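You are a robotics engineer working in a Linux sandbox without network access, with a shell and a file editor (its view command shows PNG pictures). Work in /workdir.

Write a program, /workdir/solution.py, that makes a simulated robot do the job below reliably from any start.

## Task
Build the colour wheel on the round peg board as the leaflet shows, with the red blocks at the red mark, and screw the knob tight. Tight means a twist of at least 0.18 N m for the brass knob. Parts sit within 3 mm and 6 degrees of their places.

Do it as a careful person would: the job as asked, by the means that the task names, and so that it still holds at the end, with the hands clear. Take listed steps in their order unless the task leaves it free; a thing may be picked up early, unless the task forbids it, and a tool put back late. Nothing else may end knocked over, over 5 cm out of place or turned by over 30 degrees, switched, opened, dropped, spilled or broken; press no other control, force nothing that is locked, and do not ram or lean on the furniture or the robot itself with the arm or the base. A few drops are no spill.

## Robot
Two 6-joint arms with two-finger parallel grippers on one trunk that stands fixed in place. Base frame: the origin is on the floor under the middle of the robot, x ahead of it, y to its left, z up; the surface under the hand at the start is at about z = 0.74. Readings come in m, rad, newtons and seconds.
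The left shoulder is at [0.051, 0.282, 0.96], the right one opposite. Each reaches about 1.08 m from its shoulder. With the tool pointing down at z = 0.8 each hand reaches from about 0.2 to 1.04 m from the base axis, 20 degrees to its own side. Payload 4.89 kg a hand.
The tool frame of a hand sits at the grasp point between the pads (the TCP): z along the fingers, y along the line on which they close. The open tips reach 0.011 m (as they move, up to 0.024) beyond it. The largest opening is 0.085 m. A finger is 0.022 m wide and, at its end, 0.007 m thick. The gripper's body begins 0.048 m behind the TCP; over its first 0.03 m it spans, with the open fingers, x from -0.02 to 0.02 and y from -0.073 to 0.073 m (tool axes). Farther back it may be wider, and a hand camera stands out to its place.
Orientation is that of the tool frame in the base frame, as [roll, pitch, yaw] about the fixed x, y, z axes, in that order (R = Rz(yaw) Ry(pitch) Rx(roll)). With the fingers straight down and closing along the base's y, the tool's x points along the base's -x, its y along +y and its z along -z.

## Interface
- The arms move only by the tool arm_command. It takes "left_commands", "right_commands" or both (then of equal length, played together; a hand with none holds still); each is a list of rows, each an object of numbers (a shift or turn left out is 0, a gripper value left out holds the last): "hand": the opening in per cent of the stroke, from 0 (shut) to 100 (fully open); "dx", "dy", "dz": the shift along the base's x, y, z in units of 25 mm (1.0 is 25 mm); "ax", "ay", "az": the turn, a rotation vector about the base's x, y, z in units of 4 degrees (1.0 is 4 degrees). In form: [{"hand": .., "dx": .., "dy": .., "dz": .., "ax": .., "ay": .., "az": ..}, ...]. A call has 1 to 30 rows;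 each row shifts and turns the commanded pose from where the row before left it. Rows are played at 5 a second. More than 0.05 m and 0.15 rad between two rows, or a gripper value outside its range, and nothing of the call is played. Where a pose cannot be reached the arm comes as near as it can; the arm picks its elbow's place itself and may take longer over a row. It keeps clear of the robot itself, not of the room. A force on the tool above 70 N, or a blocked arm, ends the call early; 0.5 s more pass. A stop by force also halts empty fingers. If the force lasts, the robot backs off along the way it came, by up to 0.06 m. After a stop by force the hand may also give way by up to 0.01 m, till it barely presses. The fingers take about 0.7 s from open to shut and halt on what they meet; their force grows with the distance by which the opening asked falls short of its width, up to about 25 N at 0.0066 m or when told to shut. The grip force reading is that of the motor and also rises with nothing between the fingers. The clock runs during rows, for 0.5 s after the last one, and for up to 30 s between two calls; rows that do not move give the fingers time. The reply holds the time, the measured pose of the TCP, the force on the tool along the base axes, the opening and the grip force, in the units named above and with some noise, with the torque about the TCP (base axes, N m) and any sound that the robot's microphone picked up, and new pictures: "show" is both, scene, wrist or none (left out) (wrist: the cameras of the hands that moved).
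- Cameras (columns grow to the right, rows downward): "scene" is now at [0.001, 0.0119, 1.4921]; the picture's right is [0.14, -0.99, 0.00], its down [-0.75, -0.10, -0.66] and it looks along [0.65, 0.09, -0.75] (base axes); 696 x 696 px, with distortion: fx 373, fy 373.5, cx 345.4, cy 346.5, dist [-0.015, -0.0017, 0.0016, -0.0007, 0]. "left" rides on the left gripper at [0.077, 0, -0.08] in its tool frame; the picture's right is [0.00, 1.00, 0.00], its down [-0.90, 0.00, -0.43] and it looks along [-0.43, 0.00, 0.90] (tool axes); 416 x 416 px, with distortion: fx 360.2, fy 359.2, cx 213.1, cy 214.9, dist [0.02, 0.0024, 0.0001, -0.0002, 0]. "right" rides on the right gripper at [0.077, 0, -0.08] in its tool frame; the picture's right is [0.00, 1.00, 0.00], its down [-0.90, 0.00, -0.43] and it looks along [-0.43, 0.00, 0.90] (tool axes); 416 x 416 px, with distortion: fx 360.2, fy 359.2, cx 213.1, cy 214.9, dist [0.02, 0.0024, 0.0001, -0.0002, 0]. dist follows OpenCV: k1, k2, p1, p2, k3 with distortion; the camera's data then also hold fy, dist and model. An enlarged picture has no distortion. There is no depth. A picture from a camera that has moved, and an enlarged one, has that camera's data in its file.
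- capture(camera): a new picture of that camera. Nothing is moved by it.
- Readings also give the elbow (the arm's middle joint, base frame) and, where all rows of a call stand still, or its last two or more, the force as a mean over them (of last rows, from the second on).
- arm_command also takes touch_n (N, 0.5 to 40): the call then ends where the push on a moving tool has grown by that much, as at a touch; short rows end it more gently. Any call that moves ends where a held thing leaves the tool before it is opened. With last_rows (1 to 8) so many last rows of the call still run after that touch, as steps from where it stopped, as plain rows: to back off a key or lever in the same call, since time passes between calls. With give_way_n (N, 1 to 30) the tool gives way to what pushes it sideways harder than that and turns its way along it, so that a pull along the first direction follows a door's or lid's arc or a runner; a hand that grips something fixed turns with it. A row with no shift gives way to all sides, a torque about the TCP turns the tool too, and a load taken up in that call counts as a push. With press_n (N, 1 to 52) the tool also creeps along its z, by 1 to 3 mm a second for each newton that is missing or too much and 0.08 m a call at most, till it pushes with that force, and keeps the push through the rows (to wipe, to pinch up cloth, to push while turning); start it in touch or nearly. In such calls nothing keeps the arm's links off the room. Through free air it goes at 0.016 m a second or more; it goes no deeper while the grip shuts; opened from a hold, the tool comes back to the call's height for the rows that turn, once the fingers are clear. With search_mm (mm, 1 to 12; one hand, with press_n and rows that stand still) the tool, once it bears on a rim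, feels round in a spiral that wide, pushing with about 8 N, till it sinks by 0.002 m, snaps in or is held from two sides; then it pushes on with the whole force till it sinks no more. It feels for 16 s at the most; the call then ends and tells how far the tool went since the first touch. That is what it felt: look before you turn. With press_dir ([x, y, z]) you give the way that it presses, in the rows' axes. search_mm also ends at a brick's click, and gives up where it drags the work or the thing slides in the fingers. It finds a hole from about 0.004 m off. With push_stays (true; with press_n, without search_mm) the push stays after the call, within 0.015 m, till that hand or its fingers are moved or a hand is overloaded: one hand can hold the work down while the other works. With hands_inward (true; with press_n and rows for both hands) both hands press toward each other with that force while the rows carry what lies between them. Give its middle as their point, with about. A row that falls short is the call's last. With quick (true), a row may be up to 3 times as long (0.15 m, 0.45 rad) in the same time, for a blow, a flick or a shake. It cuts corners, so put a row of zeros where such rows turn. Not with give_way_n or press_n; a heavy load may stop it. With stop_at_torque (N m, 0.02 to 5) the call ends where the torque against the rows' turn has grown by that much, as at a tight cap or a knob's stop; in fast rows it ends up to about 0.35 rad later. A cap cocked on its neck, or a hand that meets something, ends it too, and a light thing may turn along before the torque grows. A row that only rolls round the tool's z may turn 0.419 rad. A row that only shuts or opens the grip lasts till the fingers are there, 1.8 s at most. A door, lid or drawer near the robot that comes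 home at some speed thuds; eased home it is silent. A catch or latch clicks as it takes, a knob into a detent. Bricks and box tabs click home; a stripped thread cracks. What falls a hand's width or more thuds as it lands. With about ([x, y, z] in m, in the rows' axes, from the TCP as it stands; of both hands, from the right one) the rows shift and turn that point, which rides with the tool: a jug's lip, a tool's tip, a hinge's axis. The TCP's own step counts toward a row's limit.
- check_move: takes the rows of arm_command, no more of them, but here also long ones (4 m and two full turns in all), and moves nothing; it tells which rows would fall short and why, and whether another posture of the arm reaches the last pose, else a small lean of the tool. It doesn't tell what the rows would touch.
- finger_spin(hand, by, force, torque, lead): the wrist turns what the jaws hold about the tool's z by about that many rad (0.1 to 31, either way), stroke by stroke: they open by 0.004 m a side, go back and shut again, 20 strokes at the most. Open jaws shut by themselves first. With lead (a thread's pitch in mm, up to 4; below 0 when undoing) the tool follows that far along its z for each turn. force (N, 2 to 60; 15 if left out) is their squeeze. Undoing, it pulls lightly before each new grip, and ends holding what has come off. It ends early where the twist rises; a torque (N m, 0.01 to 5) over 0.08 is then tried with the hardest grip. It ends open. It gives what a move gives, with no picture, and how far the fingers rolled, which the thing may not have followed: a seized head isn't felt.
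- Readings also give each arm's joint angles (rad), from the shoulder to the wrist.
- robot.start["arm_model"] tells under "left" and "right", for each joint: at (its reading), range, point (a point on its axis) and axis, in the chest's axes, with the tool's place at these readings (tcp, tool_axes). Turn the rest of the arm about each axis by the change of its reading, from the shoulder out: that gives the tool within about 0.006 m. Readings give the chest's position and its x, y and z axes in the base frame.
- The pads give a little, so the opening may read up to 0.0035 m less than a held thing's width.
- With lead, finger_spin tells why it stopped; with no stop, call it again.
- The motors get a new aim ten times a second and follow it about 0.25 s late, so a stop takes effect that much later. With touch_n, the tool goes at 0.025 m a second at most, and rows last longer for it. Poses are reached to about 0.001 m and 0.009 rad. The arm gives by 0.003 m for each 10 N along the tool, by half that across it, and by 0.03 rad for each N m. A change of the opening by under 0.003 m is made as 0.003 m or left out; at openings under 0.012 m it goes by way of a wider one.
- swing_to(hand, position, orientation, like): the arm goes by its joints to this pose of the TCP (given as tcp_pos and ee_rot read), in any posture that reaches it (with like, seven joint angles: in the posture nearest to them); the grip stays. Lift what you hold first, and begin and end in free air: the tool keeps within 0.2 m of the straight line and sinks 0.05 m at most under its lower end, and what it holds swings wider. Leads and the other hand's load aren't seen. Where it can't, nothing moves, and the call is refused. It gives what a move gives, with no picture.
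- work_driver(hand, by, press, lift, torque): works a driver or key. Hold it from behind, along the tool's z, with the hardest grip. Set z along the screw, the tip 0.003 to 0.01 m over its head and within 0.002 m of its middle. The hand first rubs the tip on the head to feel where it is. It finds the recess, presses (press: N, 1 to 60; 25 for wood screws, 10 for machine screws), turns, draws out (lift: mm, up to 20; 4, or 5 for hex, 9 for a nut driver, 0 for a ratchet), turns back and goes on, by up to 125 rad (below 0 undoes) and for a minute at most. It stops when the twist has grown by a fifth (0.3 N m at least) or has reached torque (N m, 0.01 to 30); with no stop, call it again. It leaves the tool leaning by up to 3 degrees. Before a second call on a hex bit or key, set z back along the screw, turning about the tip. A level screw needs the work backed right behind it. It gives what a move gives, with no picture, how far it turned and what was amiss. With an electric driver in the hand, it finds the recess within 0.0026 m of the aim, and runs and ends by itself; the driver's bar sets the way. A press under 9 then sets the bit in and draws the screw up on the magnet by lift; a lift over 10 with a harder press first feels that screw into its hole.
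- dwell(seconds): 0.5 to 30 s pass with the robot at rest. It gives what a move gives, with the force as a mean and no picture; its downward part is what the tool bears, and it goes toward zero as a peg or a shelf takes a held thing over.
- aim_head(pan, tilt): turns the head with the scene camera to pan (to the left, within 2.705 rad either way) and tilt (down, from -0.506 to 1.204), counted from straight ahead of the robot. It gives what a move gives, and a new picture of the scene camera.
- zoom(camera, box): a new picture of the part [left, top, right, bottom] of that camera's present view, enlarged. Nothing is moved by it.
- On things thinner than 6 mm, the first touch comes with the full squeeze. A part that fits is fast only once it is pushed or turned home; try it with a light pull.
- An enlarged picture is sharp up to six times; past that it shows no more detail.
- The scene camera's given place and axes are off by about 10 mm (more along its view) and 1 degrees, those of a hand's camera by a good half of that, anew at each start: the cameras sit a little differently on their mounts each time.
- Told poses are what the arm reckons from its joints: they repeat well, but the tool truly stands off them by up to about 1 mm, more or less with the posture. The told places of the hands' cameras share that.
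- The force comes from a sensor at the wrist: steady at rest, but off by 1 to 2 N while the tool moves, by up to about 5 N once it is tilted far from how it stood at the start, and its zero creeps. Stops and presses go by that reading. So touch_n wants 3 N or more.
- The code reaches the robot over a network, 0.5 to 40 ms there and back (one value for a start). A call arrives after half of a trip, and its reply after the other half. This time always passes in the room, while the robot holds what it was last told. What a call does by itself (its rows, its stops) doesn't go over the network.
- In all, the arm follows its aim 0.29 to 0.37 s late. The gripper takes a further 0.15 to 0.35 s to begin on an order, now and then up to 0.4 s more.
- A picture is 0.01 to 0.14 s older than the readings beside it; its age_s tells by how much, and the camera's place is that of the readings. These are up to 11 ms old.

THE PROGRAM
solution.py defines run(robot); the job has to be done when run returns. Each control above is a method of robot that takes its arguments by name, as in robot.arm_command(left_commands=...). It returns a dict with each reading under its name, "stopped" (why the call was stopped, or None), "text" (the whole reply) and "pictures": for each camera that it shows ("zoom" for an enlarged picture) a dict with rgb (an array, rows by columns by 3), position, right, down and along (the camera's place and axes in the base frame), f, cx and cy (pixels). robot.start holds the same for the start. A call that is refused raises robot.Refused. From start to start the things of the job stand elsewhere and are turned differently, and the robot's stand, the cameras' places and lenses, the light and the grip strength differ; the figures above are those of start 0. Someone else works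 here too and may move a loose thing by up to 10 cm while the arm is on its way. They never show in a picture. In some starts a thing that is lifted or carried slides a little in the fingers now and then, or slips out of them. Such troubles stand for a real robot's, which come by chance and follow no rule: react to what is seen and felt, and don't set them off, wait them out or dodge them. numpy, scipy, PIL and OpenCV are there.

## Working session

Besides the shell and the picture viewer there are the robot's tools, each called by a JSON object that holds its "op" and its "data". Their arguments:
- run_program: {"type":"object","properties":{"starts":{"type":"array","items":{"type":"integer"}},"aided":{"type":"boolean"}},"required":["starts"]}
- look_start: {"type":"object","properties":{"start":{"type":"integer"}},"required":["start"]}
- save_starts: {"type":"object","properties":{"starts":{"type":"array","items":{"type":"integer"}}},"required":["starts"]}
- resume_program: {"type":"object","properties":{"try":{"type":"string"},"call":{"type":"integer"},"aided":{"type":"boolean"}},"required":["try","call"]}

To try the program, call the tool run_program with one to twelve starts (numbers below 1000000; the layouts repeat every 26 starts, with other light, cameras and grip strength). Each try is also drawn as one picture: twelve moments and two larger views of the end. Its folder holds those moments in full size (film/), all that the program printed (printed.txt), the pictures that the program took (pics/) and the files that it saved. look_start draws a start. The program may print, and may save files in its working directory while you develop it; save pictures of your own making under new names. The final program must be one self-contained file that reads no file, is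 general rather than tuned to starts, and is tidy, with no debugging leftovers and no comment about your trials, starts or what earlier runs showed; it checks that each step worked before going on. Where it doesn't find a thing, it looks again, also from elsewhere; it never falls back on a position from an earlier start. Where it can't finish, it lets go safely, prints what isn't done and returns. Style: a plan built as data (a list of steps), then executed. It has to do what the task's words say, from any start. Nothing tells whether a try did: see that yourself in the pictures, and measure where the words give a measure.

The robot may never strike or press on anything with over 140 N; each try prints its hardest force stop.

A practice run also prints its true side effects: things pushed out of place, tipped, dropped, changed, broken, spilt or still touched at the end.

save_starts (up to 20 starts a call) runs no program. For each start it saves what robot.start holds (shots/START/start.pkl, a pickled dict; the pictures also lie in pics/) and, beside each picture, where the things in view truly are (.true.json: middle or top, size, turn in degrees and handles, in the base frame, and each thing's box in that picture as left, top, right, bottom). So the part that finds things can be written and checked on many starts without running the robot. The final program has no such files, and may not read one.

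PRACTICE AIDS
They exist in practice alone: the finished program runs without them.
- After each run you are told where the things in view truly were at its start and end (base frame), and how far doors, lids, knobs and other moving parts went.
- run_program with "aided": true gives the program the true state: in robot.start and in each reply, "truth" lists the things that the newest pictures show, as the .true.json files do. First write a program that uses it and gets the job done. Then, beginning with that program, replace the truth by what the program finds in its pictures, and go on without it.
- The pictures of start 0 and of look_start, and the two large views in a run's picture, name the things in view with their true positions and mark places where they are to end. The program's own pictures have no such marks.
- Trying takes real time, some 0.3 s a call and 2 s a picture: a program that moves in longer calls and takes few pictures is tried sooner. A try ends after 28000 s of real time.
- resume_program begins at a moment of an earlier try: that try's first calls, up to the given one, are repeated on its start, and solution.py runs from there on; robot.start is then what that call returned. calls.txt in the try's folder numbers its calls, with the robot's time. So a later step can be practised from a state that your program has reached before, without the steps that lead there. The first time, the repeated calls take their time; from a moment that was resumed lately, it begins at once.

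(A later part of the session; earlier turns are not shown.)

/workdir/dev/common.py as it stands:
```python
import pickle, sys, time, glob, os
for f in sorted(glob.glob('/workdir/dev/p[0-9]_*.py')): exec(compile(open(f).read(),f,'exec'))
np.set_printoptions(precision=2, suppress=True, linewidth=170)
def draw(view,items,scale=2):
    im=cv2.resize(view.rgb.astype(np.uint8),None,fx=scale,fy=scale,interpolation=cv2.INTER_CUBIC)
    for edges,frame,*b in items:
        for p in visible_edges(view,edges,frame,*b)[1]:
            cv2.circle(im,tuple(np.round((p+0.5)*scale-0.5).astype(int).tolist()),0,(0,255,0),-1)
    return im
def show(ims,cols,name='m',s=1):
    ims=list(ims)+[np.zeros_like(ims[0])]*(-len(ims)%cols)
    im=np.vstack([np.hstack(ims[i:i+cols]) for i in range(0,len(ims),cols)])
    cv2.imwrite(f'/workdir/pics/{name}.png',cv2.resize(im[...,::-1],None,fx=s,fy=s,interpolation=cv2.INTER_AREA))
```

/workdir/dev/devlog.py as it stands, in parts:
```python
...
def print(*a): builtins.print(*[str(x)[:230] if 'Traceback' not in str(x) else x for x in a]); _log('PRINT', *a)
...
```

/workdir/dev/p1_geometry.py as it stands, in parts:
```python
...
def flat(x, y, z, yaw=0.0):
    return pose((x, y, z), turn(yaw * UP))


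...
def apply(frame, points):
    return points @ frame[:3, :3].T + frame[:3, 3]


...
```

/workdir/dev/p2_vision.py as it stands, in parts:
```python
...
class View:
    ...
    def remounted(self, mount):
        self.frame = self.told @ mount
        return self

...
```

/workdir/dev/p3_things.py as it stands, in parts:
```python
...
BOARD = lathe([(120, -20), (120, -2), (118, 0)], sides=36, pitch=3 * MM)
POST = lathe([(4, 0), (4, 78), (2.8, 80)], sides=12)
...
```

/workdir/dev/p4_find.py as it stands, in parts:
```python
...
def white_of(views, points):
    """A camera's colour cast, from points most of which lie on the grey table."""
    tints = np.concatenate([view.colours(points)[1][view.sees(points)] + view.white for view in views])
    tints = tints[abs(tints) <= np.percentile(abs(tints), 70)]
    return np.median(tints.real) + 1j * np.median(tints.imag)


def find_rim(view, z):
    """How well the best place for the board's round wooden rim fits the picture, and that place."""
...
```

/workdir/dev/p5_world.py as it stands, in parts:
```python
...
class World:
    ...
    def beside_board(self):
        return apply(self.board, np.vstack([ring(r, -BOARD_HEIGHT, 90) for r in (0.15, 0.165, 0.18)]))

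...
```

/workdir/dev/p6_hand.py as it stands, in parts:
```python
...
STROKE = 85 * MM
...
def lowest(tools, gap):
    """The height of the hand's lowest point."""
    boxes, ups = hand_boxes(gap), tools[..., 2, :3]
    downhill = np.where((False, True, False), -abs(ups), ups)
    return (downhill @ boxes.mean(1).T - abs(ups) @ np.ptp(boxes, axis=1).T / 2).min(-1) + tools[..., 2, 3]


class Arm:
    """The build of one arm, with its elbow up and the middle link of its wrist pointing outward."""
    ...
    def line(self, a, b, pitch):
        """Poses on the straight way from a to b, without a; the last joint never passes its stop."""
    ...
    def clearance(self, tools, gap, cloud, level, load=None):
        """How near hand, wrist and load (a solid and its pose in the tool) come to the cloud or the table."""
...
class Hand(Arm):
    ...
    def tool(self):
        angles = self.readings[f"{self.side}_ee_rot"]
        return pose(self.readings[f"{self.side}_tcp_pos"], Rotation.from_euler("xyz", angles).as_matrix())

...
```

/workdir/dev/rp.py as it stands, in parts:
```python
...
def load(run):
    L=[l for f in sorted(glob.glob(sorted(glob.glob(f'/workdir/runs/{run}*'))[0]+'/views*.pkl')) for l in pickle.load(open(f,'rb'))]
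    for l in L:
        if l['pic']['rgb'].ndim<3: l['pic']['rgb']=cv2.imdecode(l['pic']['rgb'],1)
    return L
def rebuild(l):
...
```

View /workdir/pics/m.png

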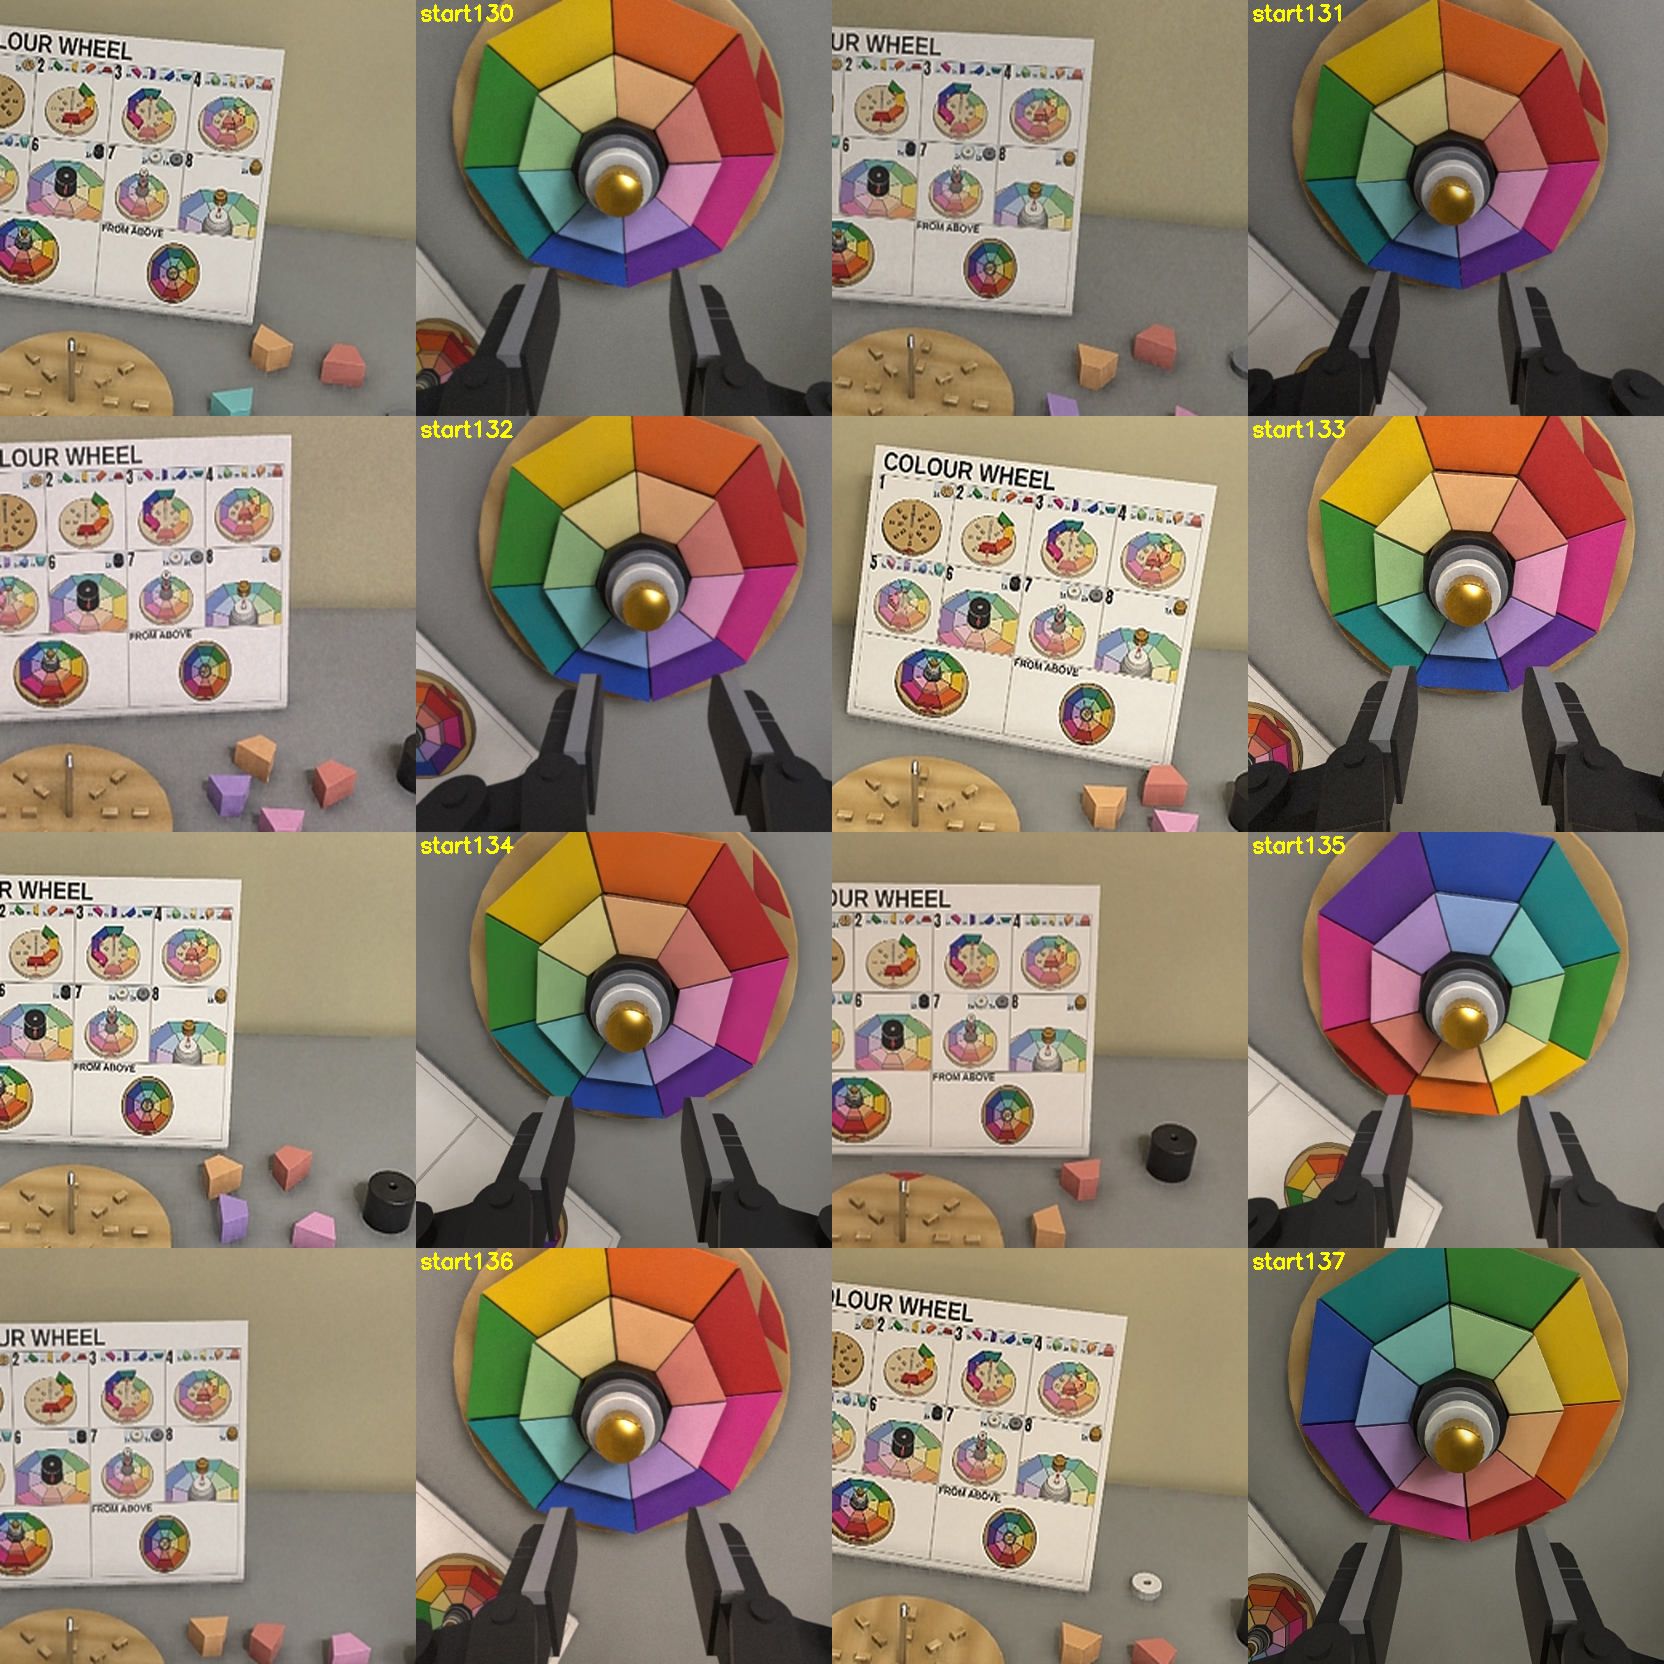

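{"op": "run_program", "data": {"starts": [138,139,140,141,142,143,144,145]}}

```text
start 138: the program ran to its end; ended at 847 s after 485 calls; force stops 0; side effects: none; picture: runs/033_start138/film.png
truly, at the start (base frame, m): round peg board middle [0.832, 0.176, 0.79], turned -89.0 degrees; deep red block middle [0.639, 0.326, 0.749], turned -171.0 degrees; deep orange block middle [0.768, 0.357, 0.749], turned 83.0 degrees; deep yellow block middle [0.953, 0.53, 0.749], turned 32.0 degrees; deep green block middle [0.843, 0.423, 0.749], turned -84.0 degrees; deep teal block middle [0.862, 0.535, 0.749], turned 108.0 degrees; deep blue block middle [0.663, 0.429, 0.749], turned -89.0 degrees; deep purple block middle [0.761, 0.456, 0.749], turned 172.0 degrees; deep pink block middle [0.95, 0.384, 0.749], turned 100.0 degrees; pale red block middle [1.035, -0.084, 0.755], turned -67.0 degrees; pale orange block middle [0.974, -0.005, 0.755], turned 178.0 degrees; pale yellow block middle [0.682, -0.098, 0.755], turned 73.0 degrees; pale green block middle [0.77, -0.055, 0.755], turned -37.0 degrees; pale teal block middle [0.739, 0.018, 0.755], turned 172.0 degrees; pale blue block middle [0.639, 0.086, 0.755], turned -147.0 degrees; pale purple block middle [0.902, -0.031, 0.755], turned 67.0 degrees
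truly, at the end (base frame, m): round peg board middle [0.831, 0.176, 0.79], turned -89.0 degrees; deep red block middle [0.75, 0.175, 0.769], turned 90.0 degrees; deep orange block middle [0.774, 0.118, 0.769], turned 136.0 degrees; deep yellow block middle [0.833, 0.095, 0.769], turned -179.0 degrees; deep green block middle [0.89, 0.119, 0.769], turned -134.0 degrees; deep teal block middle [0.914, 0.177, 0.769], turned -89.0 degrees; deep blue block middle [0.889, 0.234, 0.769], turned -44.0 degrees; deep purple block middle [0.831, 0.258, 0.769], turned 1.0 degrees; deep pink block middle [0.773, 0.233, 0.769], turned 46.0 degrees; pale red block middle [0.786, 0.176, 0.775], turned 90.0 degrees; pale orange block middle [0.799, 0.143, 0.775], turned 135.0 degrees; pale yellow block middle [0.832, 0.13, 0.775], turned -179.0 degrees; pale green block middle [0.864, 0.144, 0.775], turned -134.0 degrees; pale teal block middle [0.878, 0.176, 0.775], turned -89.0 degrees; pale blue block middle [0.864, 0.209, 0.775], turned -44.0 degrees; pale purple block middle [0.831, 0.222, 0.775], turned 0.0 degrees
fit the deep red block: stopped in row 2 (left hand): the held thing left the tool; the commanded pose is now the measured one
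fit the deep yellow block: the deep yellow block cannot go to its seat as it is held
fit the deep green block: the fingers did not get round the deep green block
fit the deep pink block: stopped in row 4 (left hand): the held thing left the tool; the commanded pose is now the measured one
The brass knob took a twist of 0.23 N m.
The wheel is built and the knob is tight.
cpu 36 s, robot 847 s, 485 calls

start 139: the program ran to its end; ended at 891 s after 473 calls; force stops 0; side effects: none; picture: runs/033_start139/film.png
truly, at the start (base frame, m): round peg board middle [0.83, 0.22, 0.79], turned -90.0 degrees; deep red block middle [0.664, 0.299, 0.749], turned -77.0 degrees; deep orange block middle [0.746, 0.411, 0.749], turned 116.0 degrees; deep yellow block middle [0.928, 0.558, 0.749], turned -134.0 degrees; deep green block middle [0.827, 0.413, 0.749], turned -90.0 degrees; deep teal block middle [0.834, 0.537, 0.749], turned -95.0 degrees; deep blue block middle [0.674, 0.544, 0.749], turned -112.0 degrees; deep purple block middle [0.648, 0.427, 0.749], turned -106.0 degrees; deep pink block middle [0.946, 0.44, 0.749], turned 113.0 degrees; pale red block middle [0.906, 0.038, 0.755], turned -76.0 degrees; pale orange block middle [0.979, -0.031, 0.755], turned -3.0 degrees; pale yellow block middle [0.698, -0.107, 0.755], turned 58.0 degrees; pale green block middle [0.691, -0.018, 0.755], turned -34.0 degrees; pale teal block middle [0.757, -0.01, 0.755], turned -100.0 degrees; pale blue block middle [0.662, 0.104, 0.755], turned 77.0 degrees; pale purple block middle [0.84, 0.047, 0.755], turned -91.0 degrees
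truly, at the end (base frame, m): round peg board middle [0.83, 0.22, 0.79], turned -90.0 degrees; deep red block middle [0.748, 0.221, 0.769], turned 90.0 degrees; deep orange block middle [0.772, 0.162, 0.769], turned 135.0 degrees; deep yellow block middle [0.829, 0.138, 0.769], turned 180.0 degrees; deep green block middle [0.888, 0.162, 0.769], turned -135.0 degrees; deep teal block middle [0.912, 0.22, 0.769], turned -90.0 degrees; deep blue block middle [0.888, 0.278, 0.769], turned -45.0 degrees; deep purple block middle [0.83, 0.302, 0.769], turned 0.0 degrees; deep pink block middle [0.773, 0.278, 0.769], turned 45.0 degrees; pale red block middle [0.784, 0.22, 0.775], turned 90.0 degrees; pale orange block middle [0.797, 0.187, 0.775], turned 135.0 degrees; pale yellow block middle [0.829, 0.174, 0.775], turned -180.0 degrees; pale green block middle [0.863, 0.188, 0.775], turned -134.0 degrees; pale teal block middle [0.876, 0.22, 0.775], turned -90.0 degrees; pale blue block middle [0.862, 0.253, 0.775], turned -45.0 degrees; pale purple block middle [0.83, 0.266, 0.775], turned 0.0 degrees
fit the deep pink block: stopped in row 9 (left hand): the held thing left the tool; the commanded pose is now the measured one
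fit the pale green block: stopped in row 4 (right hand): the held thing left the tool; the commanded pose is now the measured one
The brass knob took a twist of 0.27 N m.
The wheel is built and the knob is tight.
cpu 41 s, robot 891 s, 473 calls

start 140: the program ran to its end; ended at 866 s after 463 calls; force stops 0; side effects: none; picture: runs/033_start140/film.png
truly, at the start (base frame, m): round peg board middle [0.816, 0.158, 0.79], turned -88.0 degrees; deep red block middle [0.637, 0.406, 0.749], turned -33.0 degrees; deep orange block middle [0.639, 0.25, 0.749], turned -103.0 degrees; deep yellow block middle [0.985, 0.492, 0.749], turned 17.0 degrees; deep green block middle [0.853, 0.355, 0.749], turned 94.0 degrees; deep teal block middle [0.852, 0.499, 0.749], turned -62.0 degrees; deep blue block middle [0.653, 0.528, 0.749], turned -49.0 degrees; deep purple block middle [0.727, 0.392, 0.749], turned -95.0 degrees; deep pink block middle [0.935, 0.351, 0.749], turned -92.0 degrees; pale red block middle [1.016, -0.052, 0.755], turned -96.0 degrees; pale orange block middle [0.958, -0.044, 0.755], turned -102.0 degrees; pale yellow block middle [0.668, -0.085, 0.755], turned 105.0 degrees; pale green block middle [0.728, -0.135, 0.755], turned -95.0 degrees; pale teal block middle [0.728, -0.021, 0.755], turned 174.0 degrees; pale blue block middle [0.607, 0.152, 0.755], turned -145.0 degrees; pale purple block middle [0.843, -0.028, 0.755], turned 167.0 degrees
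truly, at the end (base frame, m): round peg board middle [0.814, 0.159, 0.79], turned -87.0 degrees; deep red block middle [0.732, 0.155, 0.769], turned 93.0 degrees; deep orange block middle [0.759, 0.098, 0.769], turned 138.0 degrees; deep yellow block middle [0.818, 0.077, 0.769], turned -177.0 degrees; deep green block middle [0.875, 0.103, 0.769], turned -132.0 degrees; deep teal block middle [0.896, 0.162, 0.769], turned -87.0 degrees; deep blue block middle [0.869, 0.218, 0.769], turned -43.0 degrees; deep purple block middle [0.811, 0.24, 0.769], turned 3.0 degrees; deep pink block middle [0.754, 0.213, 0.769], turned 47.0 degrees; pale red block middle [0.768, 0.156, 0.775], turned 93.0 degrees; pale orange block middle [0.783, 0.124, 0.775], turned 138.0 degrees; pale yellow block middle [0.816, 0.113, 0.775], turned -177.0 degrees; pale green block middle [0.848, 0.127, 0.775], turned -133.0 degrees; pale teal block middle [0.86, 0.16, 0.775], turned -88.0 degrees; pale blue block middle [0.845, 0.192, 0.775], turned -43.0 degrees; pale purple block middle [0.813, 0.204, 0.775], turned 3.0 degrees
fit the black hub: stopped in row 4 (right hand): the held thing left the tool; the commanded pose is now the measured one
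The brass knob took a twist of 0.31 N m.
The wheel is built and the knob is tight.
cpu 49 s, robot 866 s, 463 calls

start 141: the program ran to its end; ended at 889 s after 447 calls; force stops 0; side effects: none; picture: runs/033_start141/film.png
truly, at the start (base frame, m): round peg board middle [0.854, 0.153, 0.79], turned -93.0 degrees; deep red block middle [0.657, 0.339, 0.749], turned -162.0 degrees; deep orange block middle [0.776, 0.341, 0.749], turned -80.0 degrees; deep yellow block middle [0.955, 0.486, 0.749], turned -20.0 degrees; deep green block middle [0.855, 0.385, 0.749], turned -97.0 degrees; deep teal block middle [0.841, 0.478, 0.749], turned 10.0 degrees; deep blue block middle [0.655, 0.432, 0.749], turned -157.0 degrees; deep purple block middle [0.743, 0.449, 0.749], turned -101.0 degrees; deep pink block middle [0.956, 0.367, 0.749], turned -37.0 degrees; pale red block middle [0.883, -0.202, 0.755], turned -21.0 degrees; pale orange block middle [0.909, -0.102, 0.755], turned -78.0 degrees; pale yellow block middle [0.644, -0.221, 0.755], turned 118.0 degrees; pale green block middle [0.661, -0.097, 0.755], turned 70.0 degrees; pale teal block middle [0.752, -0.066, 0.755], turned 171.0 degrees; pale blue block middle [0.652, 0.006, 0.755], turned 84.0 degrees; pale purple block middle [0.84, -0.067, 0.755], turned 85.0 degrees
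truly, at the end (base frame, m): round peg board middle [0.847, 0.157, 0.79], turned -93.0 degrees; deep red block middle [0.766, 0.162, 0.769], turned 86.0 degrees; deep orange block middle [0.786, 0.103, 0.769], turned 132.0 degrees; deep yellow block middle [0.842, 0.075, 0.769], turned 177.0 degrees; deep green block middle [0.901, 0.096, 0.769], turned -139.0 degrees; deep teal block middle [0.928, 0.153, 0.769], turned -93.0 degrees; deep blue block middle [0.908, 0.211, 0.769], turned -48.0 degrees; deep purple block middle [0.851, 0.238, 0.769], turned -4.0 degrees; deep pink block middle [0.792, 0.218, 0.769], turned 42.0 degrees; pale red block middle [0.8, 0.16, 0.775], turned 87.0 degrees; pale orange block middle [0.812, 0.127, 0.775], turned 132.0 degrees; pale yellow block middle [0.844, 0.111, 0.775], turned 177.0 degrees; pale green block middle [0.877, 0.122, 0.775], turned -138.0 degrees; pale teal block middle [0.893, 0.154, 0.775], turned -93.0 degrees; pale blue block middle [0.881, 0.188, 0.775], turned -49.0 degrees; pale purple block middle [0.85, 0.203, 0.775], turned -3.0 degrees
The brass knob took a twist of 0.30 N m.
The wheel is built and the knob is tight.
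cpu 34 s, robot 889 s, 447 calls

start 142: the program ran to its end; ended at 906 s after 470 calls; force stops 0; side effects: none; picture: runs/033_start142/film.png
truly, at the start (base frame, m): round peg board middle [0.889, 0.182, 0.79], turned -83.0 degrees; deep red block middle [0.685, 0.364, 0.749], turned 42.0 degrees; deep orange block middle [0.805, 0.399, 0.749], turned -103.0 degrees; deep yellow block middle [1.057, 0.51, 0.749], turned -27.0 degrees; deep green block middle [0.895, 0.39, 0.749], turned -108.0 degrees; deep teal block middle [0.893, 0.511, 0.749], turned -13.0 degrees; deep blue block middle [0.687, 0.479, 0.749], turned 159.0 degrees; deep purple block middle [0.749, 0.566, 0.749], turned -165.0 degrees; deep pink block middle [1.009, 0.407, 0.749], turned 138.0 degrees; pale red block middle [0.999, -0.103, 0.755], turned -103.0 degrees; pale orange block middle [1.004, -0.02, 0.755], turned -131.0 degrees; pale yellow block middle [0.793, -0.162, 0.755], turned -119.0 degrees; pale green block middle [0.81, -0.084, 0.755], turned 99.0 degrees; pale teal block middle [0.699, 0.023, 0.755], turned -69.0 degrees; pale blue block middle [0.69, -0.064, 0.755], turned -18.0 degrees; pale purple block middle [0.868, -0.001, 0.755], turned 69.0 degrees
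truly, at the end (base frame, m): round peg board middle [0.815, 0.2, 0.79], turned -72.0 degrees; deep red block middle [0.738, 0.175, 0.769], turned 108.0 degrees; deep orange block middle [0.778, 0.128, 0.769], turned 153.0 degrees; deep yellow block middle [0.841, 0.123, 0.769], turned -162.0 degrees; deep green block middle [0.888, 0.163, 0.769], turned -117.0 degrees; deep teal block middle [0.894, 0.225, 0.769], turned -73.0 degrees; deep blue block middle [0.853, 0.273, 0.769], turned -29.0 degrees; deep purple block middle [0.791, 0.278, 0.769], turned 18.0 degrees; deep pink block middle [0.743, 0.238, 0.769], turned 63.0 degrees; pale red block middle [0.772, 0.187, 0.775], turned 107.0 degrees; pale orange block middle [0.794, 0.16, 0.775], turned 152.0 degrees; pale yellow block middle [0.829, 0.157, 0.775], turned -162.0 degrees; pale green block middle [0.856, 0.179, 0.775], turned -117.0 degrees; pale teal block middle [0.86, 0.214, 0.775], turned -73.0 degrees; pale blue block middle [0.836, 0.242, 0.775], turned -27.0 degrees; pale purple block middle [0.801, 0.244, 0.775], turned 18.0 degrees
calibrate the left camera: the left camera's pictures of the board do not agree
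fit the brass knob: stopped in row 6 (right hand): the held thing left the tool; the commanded pose is now the measured one
The brass knob took a twist of 0.28 N m.
The wheel is built and the knob is tight.
cpu 38 s, robot 906 s, 470 calls

start 143: the program ran to its end; ended at 821 s after 416 calls; force stops 0; side effects: none; picture: runs/033_start143/film.png
truly, at the start (base frame, m): round peg board middle [0.851, 0.131, 0.79], turned -98.0 degrees; deep red block middle [0.676, 0.351, 0.749], turned 107.0 degrees; deep orange block middle [0.766, 0.352, 0.749], turned -81.0 degrees; deep yellow block middle [0.948, 0.454, 0.749], turned 10.0 degrees; deep green block middle [0.84, 0.364, 0.749], turned 115.0 degrees; deep teal block middle [0.814, 0.475, 0.749], turned 62.0 degrees; deep blue block middle [0.645, 0.499, 0.749], turned 132.0 degrees; deep purple block middle [0.727, 0.5, 0.749], turned 86.0 degrees; deep pink block middle [0.969, 0.37, 0.749], turned -95.0 degrees; pale red block middle [0.999, -0.204, 0.755], turned 52.0 degrees; pale orange block middle [0.967, -0.106, 0.755], turned 118.0 degrees; pale yellow block middle [0.676, -0.217, 0.755], turned -32.0 degrees; pale green block middle [0.757, -0.144, 0.755], turned 126.0 degrees; pale teal block middle [0.63, 0.028, 0.755], turned -56.0 degrees; pale blue block middle [0.647, -0.086, 0.755], turned -80.0 degrees; pale purple block middle [0.847, -0.057, 0.755], turned -69.0 degrees
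truly, at the end (base frame, m): round peg board middle [0.851, 0.131, 0.79], turned -99.0 degrees; deep red block middle [0.77, 0.144, 0.769], turned 81.0 degrees; deep orange block middle [0.785, 0.083, 0.769], turned 126.0 degrees; deep yellow block middle [0.839, 0.051, 0.769], turned 171.0 degrees; deep green block middle [0.899, 0.065, 0.769], turned -144.0 degrees; deep teal block middle [0.932, 0.119, 0.769], turned -99.0 degrees; deep blue block middle [0.917, 0.18, 0.769], turned -54.0 degrees; deep purple block middle [0.863, 0.212, 0.769], turned -9.0 degrees; deep pink block middle [0.803, 0.197, 0.769], turned 36.0 degrees; pale red block middle [0.806, 0.138, 0.775], turned 81.0 degrees; pale orange block middle [0.813, 0.104, 0.775], turned 126.0 degrees; pale yellow block middle [0.844, 0.086, 0.775], turned 171.0 degrees; pale green block middle [0.878, 0.094, 0.775], turned -143.0 degrees; pale teal block middle [0.897, 0.124, 0.775], turned -99.0 degrees; pale blue block middle [0.888, 0.159, 0.775], turned -54.0 degrees; pale purple block middle [0.858, 0.177, 0.775], turned -9.0 degrees
fit the deep yellow block: the deep yellow block has slid in the fingers
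fit the pale orange block: the pale orange block has slid in the fingers
The brass knob took a twist of 0.26 N m.
The wheel is built and the knob is tight.
cpu 31 s, robot 821 s, 416 calls

start 144: the program ran to its end; ended at 785 s after 415 calls; force stops 0; side effects: none; picture: runs/033_start144/film.png
truly, at the start (base frame, m): round peg board middle [0.88, 0.07, 0.79], turned -90.0 degrees; deep red block middle [0.7, 0.284, 0.749], turned -96.0 degrees; deep orange block middle [0.704, 0.168, 0.749], turned -119.0 degrees; deep yellow block middle [1.017, 0.359, 0.749], turned 120.0 degrees; deep green block middle [0.849, 0.251, 0.749], turned -78.0 degrees; deep teal block middle [0.924, 0.391, 0.749], turned 86.0 degrees; deep blue block middle [0.704, 0.393, 0.749], turned 37.0 degrees; deep purple block middle [0.82, 0.45, 0.749], turned 146.0 degrees; deep pink block middle [0.934, 0.272, 0.749], turned 75.0 degrees; pale red block middle [0.897, -0.307, 0.755], turned -125.0 degrees; pale orange block middle [0.998, -0.164, 0.755], turned 140.0 degrees; pale yellow block middle [0.706, -0.249, 0.755], turned 61.0 degrees; pale green block middle [0.796, -0.191, 0.755], turned -36.0 degrees; pale teal block middle [0.808, -0.113, 0.755], turned 107.0 degrees; pale blue block middle [0.715, -0.015, 0.755], turned 120.0 degrees; pale purple block middle [0.917, -0.105, 0.755], turned -80.0 degrees
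truly, at the end (base frame, m): round peg board middle [0.868, 0.072, 0.79], turned -90.0 degrees; deep red block middle [0.786, 0.072, 0.769], turned 90.0 degrees; deep orange block middle [0.809, 0.014, 0.769], turned 135.0 degrees; deep yellow block middle [0.867, -0.01, 0.769], turned 180.0 degrees; deep green block middle [0.925, 0.014, 0.769], turned -136.0 degrees; deep teal block middle [0.95, 0.072, 0.769], turned -90.0 degrees; deep blue block middle [0.926, 0.13, 0.769], turned -45.0 degrees; deep purple block middle [0.868, 0.153, 0.769], turned -1.0 degrees; deep pink block middle [0.81, 0.13, 0.769], turned 44.0 degrees; pale red block middle [0.822, 0.072, 0.775], turned 90.0 degrees; pale orange block middle [0.835, 0.039, 0.775], turned 136.0 degrees; pale yellow block middle [0.868, 0.025, 0.775], turned -180.0 degrees; pale green block middle [0.9, 0.039, 0.775], turned -135.0 degrees; pale teal block middle [0.914, 0.071, 0.775], turned -89.0 degrees; pale blue block middle [0.9, 0.104, 0.775], turned -46.0 degrees; pale purple block middle [0.867, 0.118, 0.775], turned 0.0 degrees
The brass knob took a twist of 0.28 N m.
The wheel is built and the knob is tight.
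cpu 32 s, robot 784 s, 415 calls

start 145: the program ran to its end; ended at 786 s after 379 calls; force stops 0; side effects: none; picture: runs/033_start145/film.png
truly, at the start (base frame, m): round peg board middle [0.83, 0.02, 0.79], turned -90.0 degrees; deep red block middle [0.637, 0.259, 0.749], turned 177.0 degrees; deep orange block middle [0.744, 0.238, 0.749], turned -107.0 degrees; deep yellow block middle [0.963, 0.31, 0.749], turned -67.0 degrees; deep green block middle [0.852, 0.239, 0.749], turned -103.0 degrees; deep teal block middle [0.866, 0.34, 0.749], turned 178.0 degrees; deep blue block middle [0.674, 0.361, 0.749], turned -114.0 degrees; deep purple block middle [0.777, 0.354, 0.749], turned -106.0 degrees; deep pink block middle [0.964, 0.203, 0.749], turned 31.0 degrees; pale red block middle [0.905, -0.23, 0.755], turned 3.0 degrees; pale orange block middle [0.89, -0.147, 0.755], turned -140.0 degrees; pale yellow block middle [0.703, -0.25, 0.755], turned -135.0 degrees; pale green block middle [0.769, -0.243, 0.755], turned 101.0 degrees; pale teal block middle [0.742, -0.143, 0.755], turned 71.0 degrees; pale blue block middle [0.656, -0.086, 0.755], turned 60.0 degrees; pale purple block middle [0.818, -0.158, 0.755], turned -118.0 degrees
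truly, at the end (base frame, m): round peg board middle [0.828, 0.019, 0.79], turned -89.0 degrees; deep red block middle [0.747, 0.018, 0.769], turned 91.0 degrees; deep orange block middle [0.771, -0.039, 0.769], turned 136.0 degrees; deep yellow block middle [0.83, -0.063, 0.769], turned -180.0 degrees; deep green block middle [0.887, -0.038, 0.769], turned -135.0 degrees; deep teal block middle [0.91, 0.02, 0.769], turned -89.0 degrees; deep blue block middle [0.886, 0.077, 0.769], turned -45.0 degrees; deep purple block middle [0.828, 0.101, 0.769], turned 1.0 degrees; deep pink block middle [0.77, 0.076, 0.769], turned 46.0 degrees; pale red block middle [0.782, 0.018, 0.775], turned 91.0 degrees; pale orange block middle [0.796, -0.014, 0.775], turned 136.0 degrees; pale yellow block middle [0.829, -0.027, 0.775], turned -179.0 degrees; pale green block middle [0.861, -0.013, 0.775], turned -134.0 degrees; pale teal block middle [0.875, 0.019, 0.775], turned -90.0 degrees; pale blue block middle [0.861, 0.052, 0.775], turned -45.0 degrees; pale purple block middle [0.828, 0.065, 0.775], turned 1.0 degrees
The brass knob took a twist of 0.28 N m.
The wheel is built and the knob is tight.
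cpu 28 s, robot 786 s, 379 calls
```

```bash
cd /workdir/dev; head -40 ../runs/033_start142/log.txt | cut -c1-220; grep -n "PULLED" ../runs/033_start14*/log.txt; head -50 ../runs/033_start142/calls.txt | cut -c1-160
```

```text
[20 22s] PRINT calibrate the left camera: the left camera's pictures of the board do not agree
[34 41s] CAL left [3.29 5.34 1.83] mm [-0.79 -0.08 -0.14] deg board [817.53 198.54 760.  ] -162.97 sup 0.86
[51 64s] CAL right [ 5.35  5.02 -0.9 ] mm [ 0.77  0.27 -0.14] deg board [817.37 198.4  760.45] -163.28 sup 0.80
[84 115s] TAKE deep red block [685.46 365.41 740.  ] up+0 left +15/+0>+15/+0 w 36 to [0.74 0.17] cost 1 up+0
[92 129s]   hold True [-0.31 -0.24 -1.69] mm [-0.01  0.02  0.12] deg gap 0.0364 sup 0.74
[92 129s]   board True [-0.28 -0.7  -0.57] mm [0.   0.   0.38] deg sup 0.83 n 260
[94 130s] STOP arm_command stopped in row 9 (left hand): the force on the tool changed by as much as was asked; the commanded pose now li [[0.7376, 0.1804, 0.8013]]
[95 133s] STOP arm_command stopped in row 2 (left hand): it sank and bears again, or is held from two sides; the commanded pose is now th [[0.7372, 0.1804, 0.7946]]
[95 133s] TEXT ['the left tool went since the first touch: [-0.0003, 0.0, -0.0068]']
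[95 136s]   insert True -2.1 mm F [-0.7, 0.6, 1.5] aim-tool [-0.  0.  0.] mm [0. 0. 0.] deg
[98 139s]   board True [0.29 0.36 0.42] mm [0.   0.   0.02] deg sup 0.86 n 502
[98 139s]   seat deep red block True 1 sup 1.00 n 105 [-0.21  0.21 -0.51 -0.76 -1.59  0.01]
[98 139s] TAKE deep orange block [806.43 398.88 740.  ] up+0 left +15/+0>+15/+0 w 36 to [0.78 0.13] cost 1 up+0
[106 152s]   hold True [ 0.06  0.13 -0.31] mm [-0.11 -0.    0.16] deg gap 0.0364 sup 0.98
[106 152s]   board True [0.32 0.17 0.28] mm [ 0.    0.   -0.01] deg sup 0.72 n 278
[108 156s]   insert True -0.2 mm F [-0.9, -0.4, 0.2] aim-tool [ 0.11 -0.25  0.54] mm [ 0.09 -0.07  0.09] deg
[111 159s]   board True [-0.21 -0.04 -0.14] mm [0. 0. 0.] deg sup 0.80 n 435
[111 159s]   seat deep orange block True 1 sup 1.00 n 105 [ 0.01 -0.2  -0.76  0.29 -0.16 -0.04]
[111 159s] TAKE deep yellow block [1058.77  510.2   740.  ] up+0 left +45/+0>+45/+0 w 75 to [0.81 0.44] cost 7 up+0
[119 172s]   hold True [ 0.05 -0.17 -0.01] mm [ 0.    0.   -0.11] deg gap 0.0752 sup 0.94
[124 178s] TAKE deep yellow block [810.37 435.08 740.  ] up+0 left +15/+0>+15/+0 w 36 to [0.84 0.12] cost 1 up+0
[132 194s]   hold True [-0.07 -0.65 -1.06] mm [-0.05 -0.03 -0.  ] deg gap 0.0364 sup 0.76
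[132 194s]   board True [ 0.43 -0.19 -0.41] mm [ 0.    0.   -0.01] deg sup 0.89 n 266
[134 196s] STOP arm_command stopped in row 9 (left hand): the force on the tool changed by as much as was asked; the commanded pose now li [[0.8359, 0.1189, 0.8016]]
[135 198s] STOP arm_command stopped in row 2 (left hand): it sank and bears again, or is held from two sides; the commanded pose is now th [[0.8352, 0.1188, 0.7944]]
[135 198s] TEXT ['the left tool went since the first touch: [-0.0008, 0.0002, -0.0071]']
[135 201s]   insert True -2.1 mm F [0.0, -1.0, 1.8] aim-tool [0. 0. 0.] mm [ 0.  0. -0.] deg
[138 204s]   board True [-0.28  0.14  0.22] mm [0.   0.   0.06] deg sup 0.89 n 404
[138 204s]   seat deep yellow block True 1 sup 1.00 n 105 [-0.15  0.11  0.32 -0.29 -1.14  0.45]
[138 204s] TAKE deep green block [896.03 390.37 740.  ] up+0 left +15/+0>+15/+0 w 36 to [0.89 0.16] cost 1 up+0
[146 216s]   hold True [ 0.28 -1.04 -1.68] mm [0.02 0.01 0.05] deg gap 0.0364 sup 0.71
[146 216s]   board True [-0.09  0.15 -0.19] mm [ 0.    0.   -0.05] deg sup 0.89 n 268
[148 220s]   astray left [ 1.13  0.76 -5.26] mm [-0.05  0.14  0.22] deg slack 64
[149 220s] STOP arm_command stopped in row 2 (left hand): it sank and bears again, or is held from two sides; the commanded pose is now th [[0.8872, 0.1563, 0.7949]]
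[149 220s] TEXT ['the left tool went since the first touch: [-0.001, 0.0, -0.0071]']
[149 222s]   insert True -2.0 mm F [-0.9, 0.6, 2.1] aim-tool [-0. -0.  0.] mm [ 0. -0. -0.] deg
[152 225s]   board True [-0.12  0.02  0.14] mm [0.  0.  0.1] deg sup 0.92 n 417
[152 225s]   seat deep green block False 1 sup 1.00 n 105 [-0.   -0.21  2.68 -0.25 -1.24  0.07]
[158 232s]   seat deep green block True 3 sup 0.97 n 449 [-0.26  0.01 -0.02  0.04 -0.07  0.04]
[158 232s] TAKE deep teal block [893.61 511.37 740.  ] up+0 left -15/+0>-15/+0 w 36 to [0.9  0.22] cost 1 up+0
../runs/033_start144/log.txt:11:[92 125s] PULLED [-14.   0.   0.] [867.43  72.34 759.26]
1 1.9 s arm_command
2 4.1 s arm_command
3 5.2 s aim_head
4 5.3 s zoom
5 6.5 s aim_head
6 6.6 s zoom
7 9.6 s arm_command
8 9.6 s capture
9 11.6 s arm_command
10 11.6 s capture
11 13.6 s arm_command
12 13.6 s capture
13 16.2 s arm_command
14 16.2 s capture
15 18.0 s arm_command
16 18.0 s capture
17 20.0 s arm_command
18 20.0 s capture
19 22.2 s arm_command
20 22.2 s capture
21 28.5 s arm_command
22 28.5 s capture
23 30.3 s arm_command
24 30.3 s capture
25 32.3 s arm_command
26 32.3 s capture
27 34.9 s arm_command
28 34.9 s capture
29 36.5 s arm_command
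30 36.6 s capture
31 38.7 s arm_command
32 38.8 s capture
33 40.9 s arm_command
34 41.0 s capture
35 46.7 s arm_command
36 47.8 s aim_head
37 47.9 s zoom
38 51.5 s arm_command
39 51.5 s capture
40 53.5 s arm_command
41 53.5 s capture
42 55.5 s arm_command
43 55.5 s capture
44 58.1 s arm_command
45 58.1 s capture
46 60.1 s arm_command
47 60.2 s capture
48 61.8 s arm_command
49 61.8 s capture
50 63.8 s arm_command
```

```bash
cd /workdir/dev; cat rp.py; python3 rp.py 033_start142 0 36 6 0.7 raw
```

```text
from common import *
def load(run):
    L=[l for f in sorted(glob.glob(sorted(glob.glob(f'/workdir/runs/{run}*'))[0]+'/views*.pkl')) for l in pickle.load(open(f,'rb'))]
    for l in L:
        if l['pic']['rgb'].ndim<3: l['pic']['rgb']=cv2.imdecode(l['pic']['rgb'],1)
    return L
def rebuild(l):
    sn=l['snap']; w=World(); w.level,w.board=sn['level'],sn['board']
    w.parts=[w.named(n) for n,_,_ in sn['parts']]
    for p,(_,f,z) in zip(w.parts,sn['parts']): p.frame,p.seated=f,z
    if l['cam']=='scene': return w,View(l['pic'],np.eye(4)),None
    h=l['cam']; s=l['state']; m,white,held,hold,aim=sn['hands'][h=='right']
    tool=pose(s[h+'_tcp_pos'],Rotation.from_euler('xyz',s[h+'_ee_rot']).as_matrix()); gap=s[h+'_finger_gap']
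    sc=fingers(tool,gap)
    v=View(l['pic'],m,sc,white); v.tool,v.gap,v.hold=tool,gap,hold
    return w,v,held and w.named(held)
def label(im,t): cv2.putText(im,t,(4,18),0,0.6,(255,255,0),2); return im
if __name__=='__main__':
    L=load(sys.argv[1]); a,b=int(sys.argv[2]),int(sys.argv[3]); ims=[]; sc=float(sys.argv[5]) if len(sys.argv)>5 else 1
    for i,l in enumerate(L):
        if a<=l['n']<=b and l['cam']!='scene':
            w,v,held=rebuild(l); it=[(s.edges,f) for s,f in w.bodies()]+[(RIM_AND_MARK,w.board)]+([(held.kind.solid.edges,v.tool@v.hold)] if held else [])
            ims.append(label(draw(v,it if len(sys.argv)<7 else [],1),'%d %s'%(l['n'],l['cam'][0])))
    show(ims,int(sys.argv[4]),s=sc)
```

View /workdir/pics/m.png

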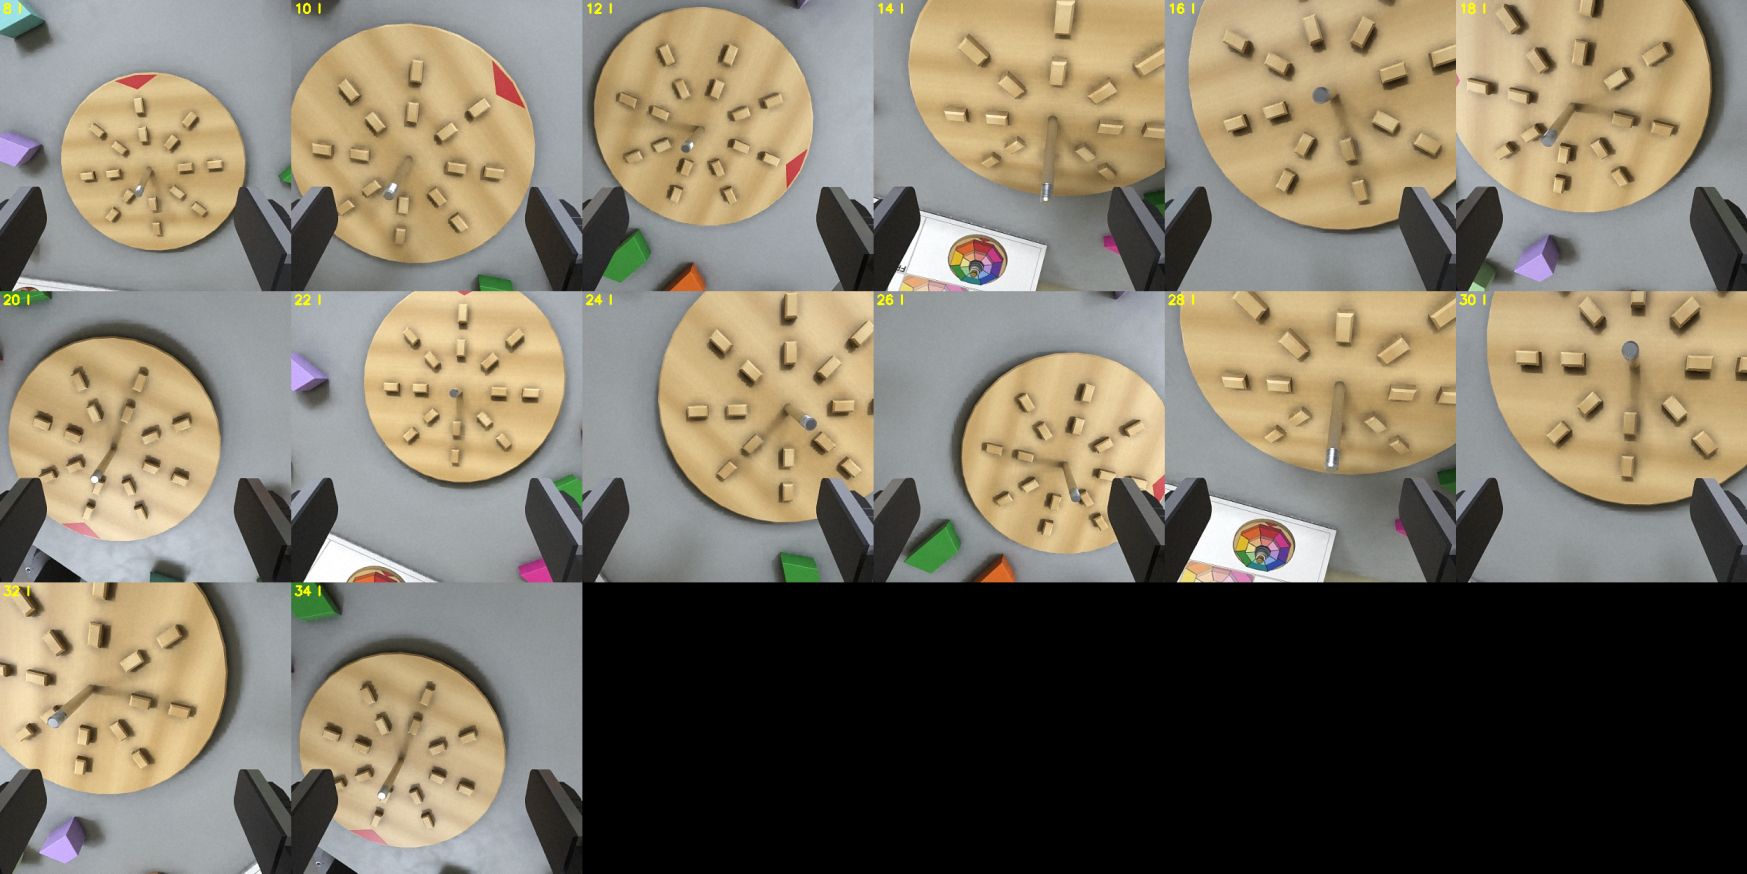

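```bash
cd /workdir/dev; cat > k1.py <<'E'
from rp import *
L=load('033_start142')
st=pickle.load(open('/workdir/shots/0/start.pkl','rb'))
arm=Arm('left',st)
mount=[l for l in L if l['n']==39][0]['snap']['hands'][0][0]
prev=None
true=flat(.889,.182,.76,0)
cloud=np.vstack([apply(true,POST.skin),apply(true,BOARD.skin)])
for l in L:
    if l['cam']=='left' and l['n']<=22:
        w,v,_=rebuild(l); v.remounted(mount); v.white=white_of([v],w.beside_board())
        s,m=find_rim(v,.76)
        c=None if prev is None else arm.clearance(arm.line(prev,v.tool,.005),STROKE,cloud,.74)
        print(l['n'],'%.2f'%s,m*1e3,'tcp',v.tool[:3,3]*1e3,'lowest %.0f'%(1e3*lowest(v.tool,STROKE)),'clear',c,'believed',w.board[:3,3]*1e3,l['state']['left_force'])
        prev=v.tool
E
python3 k1.py
```

```text
8 0.83 [889. 184. 760.] tcp [840.9 208.1 975.7] lowest 956 clear None believed [856. 181. 760.] [-0.5, 0.9, -0.2]
10 0.68 [889. 184. 760.] tcp [850.9 183.  900. ] lowest 885 clear 0.04 believed [856. 181. 760.] [-1.1, 0.1, 0.3]
12 0.77 [889. 184. 760.] tcp [855.5 166.9 938.1] lowest 923 clear 0.04 believed [856. 181. 760.] [-0.3, 0.0, -0.7]
14 0.46 [817. 199. 760.] tcp [778.5 172.4 875.8] lowest 855 clear 0.04 believed [856. 181. 760.] [0.6, 0.6, 0.3]
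16 0.40 [817. 202. 760.] tcp [865.4 194.9 869.6] lowest 850 clear 0.039070215964855756 believed [856. 181. 760.] [-1.0, -0.3, 0.5]
18 0.53 [817. 202. 760.] tcp [852.5 208.3 897.6] lowest 883 clear 0.03968104633842147 believed [856. 181. 760.] [-0.9, 0.0, -0.7]
20 0.73 [820. 199. 760.] tcp [869.1 182.7 938. ] lowest 923 clear 0.04 believed [856. 181. 760.] [-1.3, -0.2, 0.0]
22 0.80 [820. 199. 760.] tcp [853.7 214.  976.8] lowest 957 clear 0.04 believed [877. 193. 760.] [-0.3, -0.1, -0.2]
```

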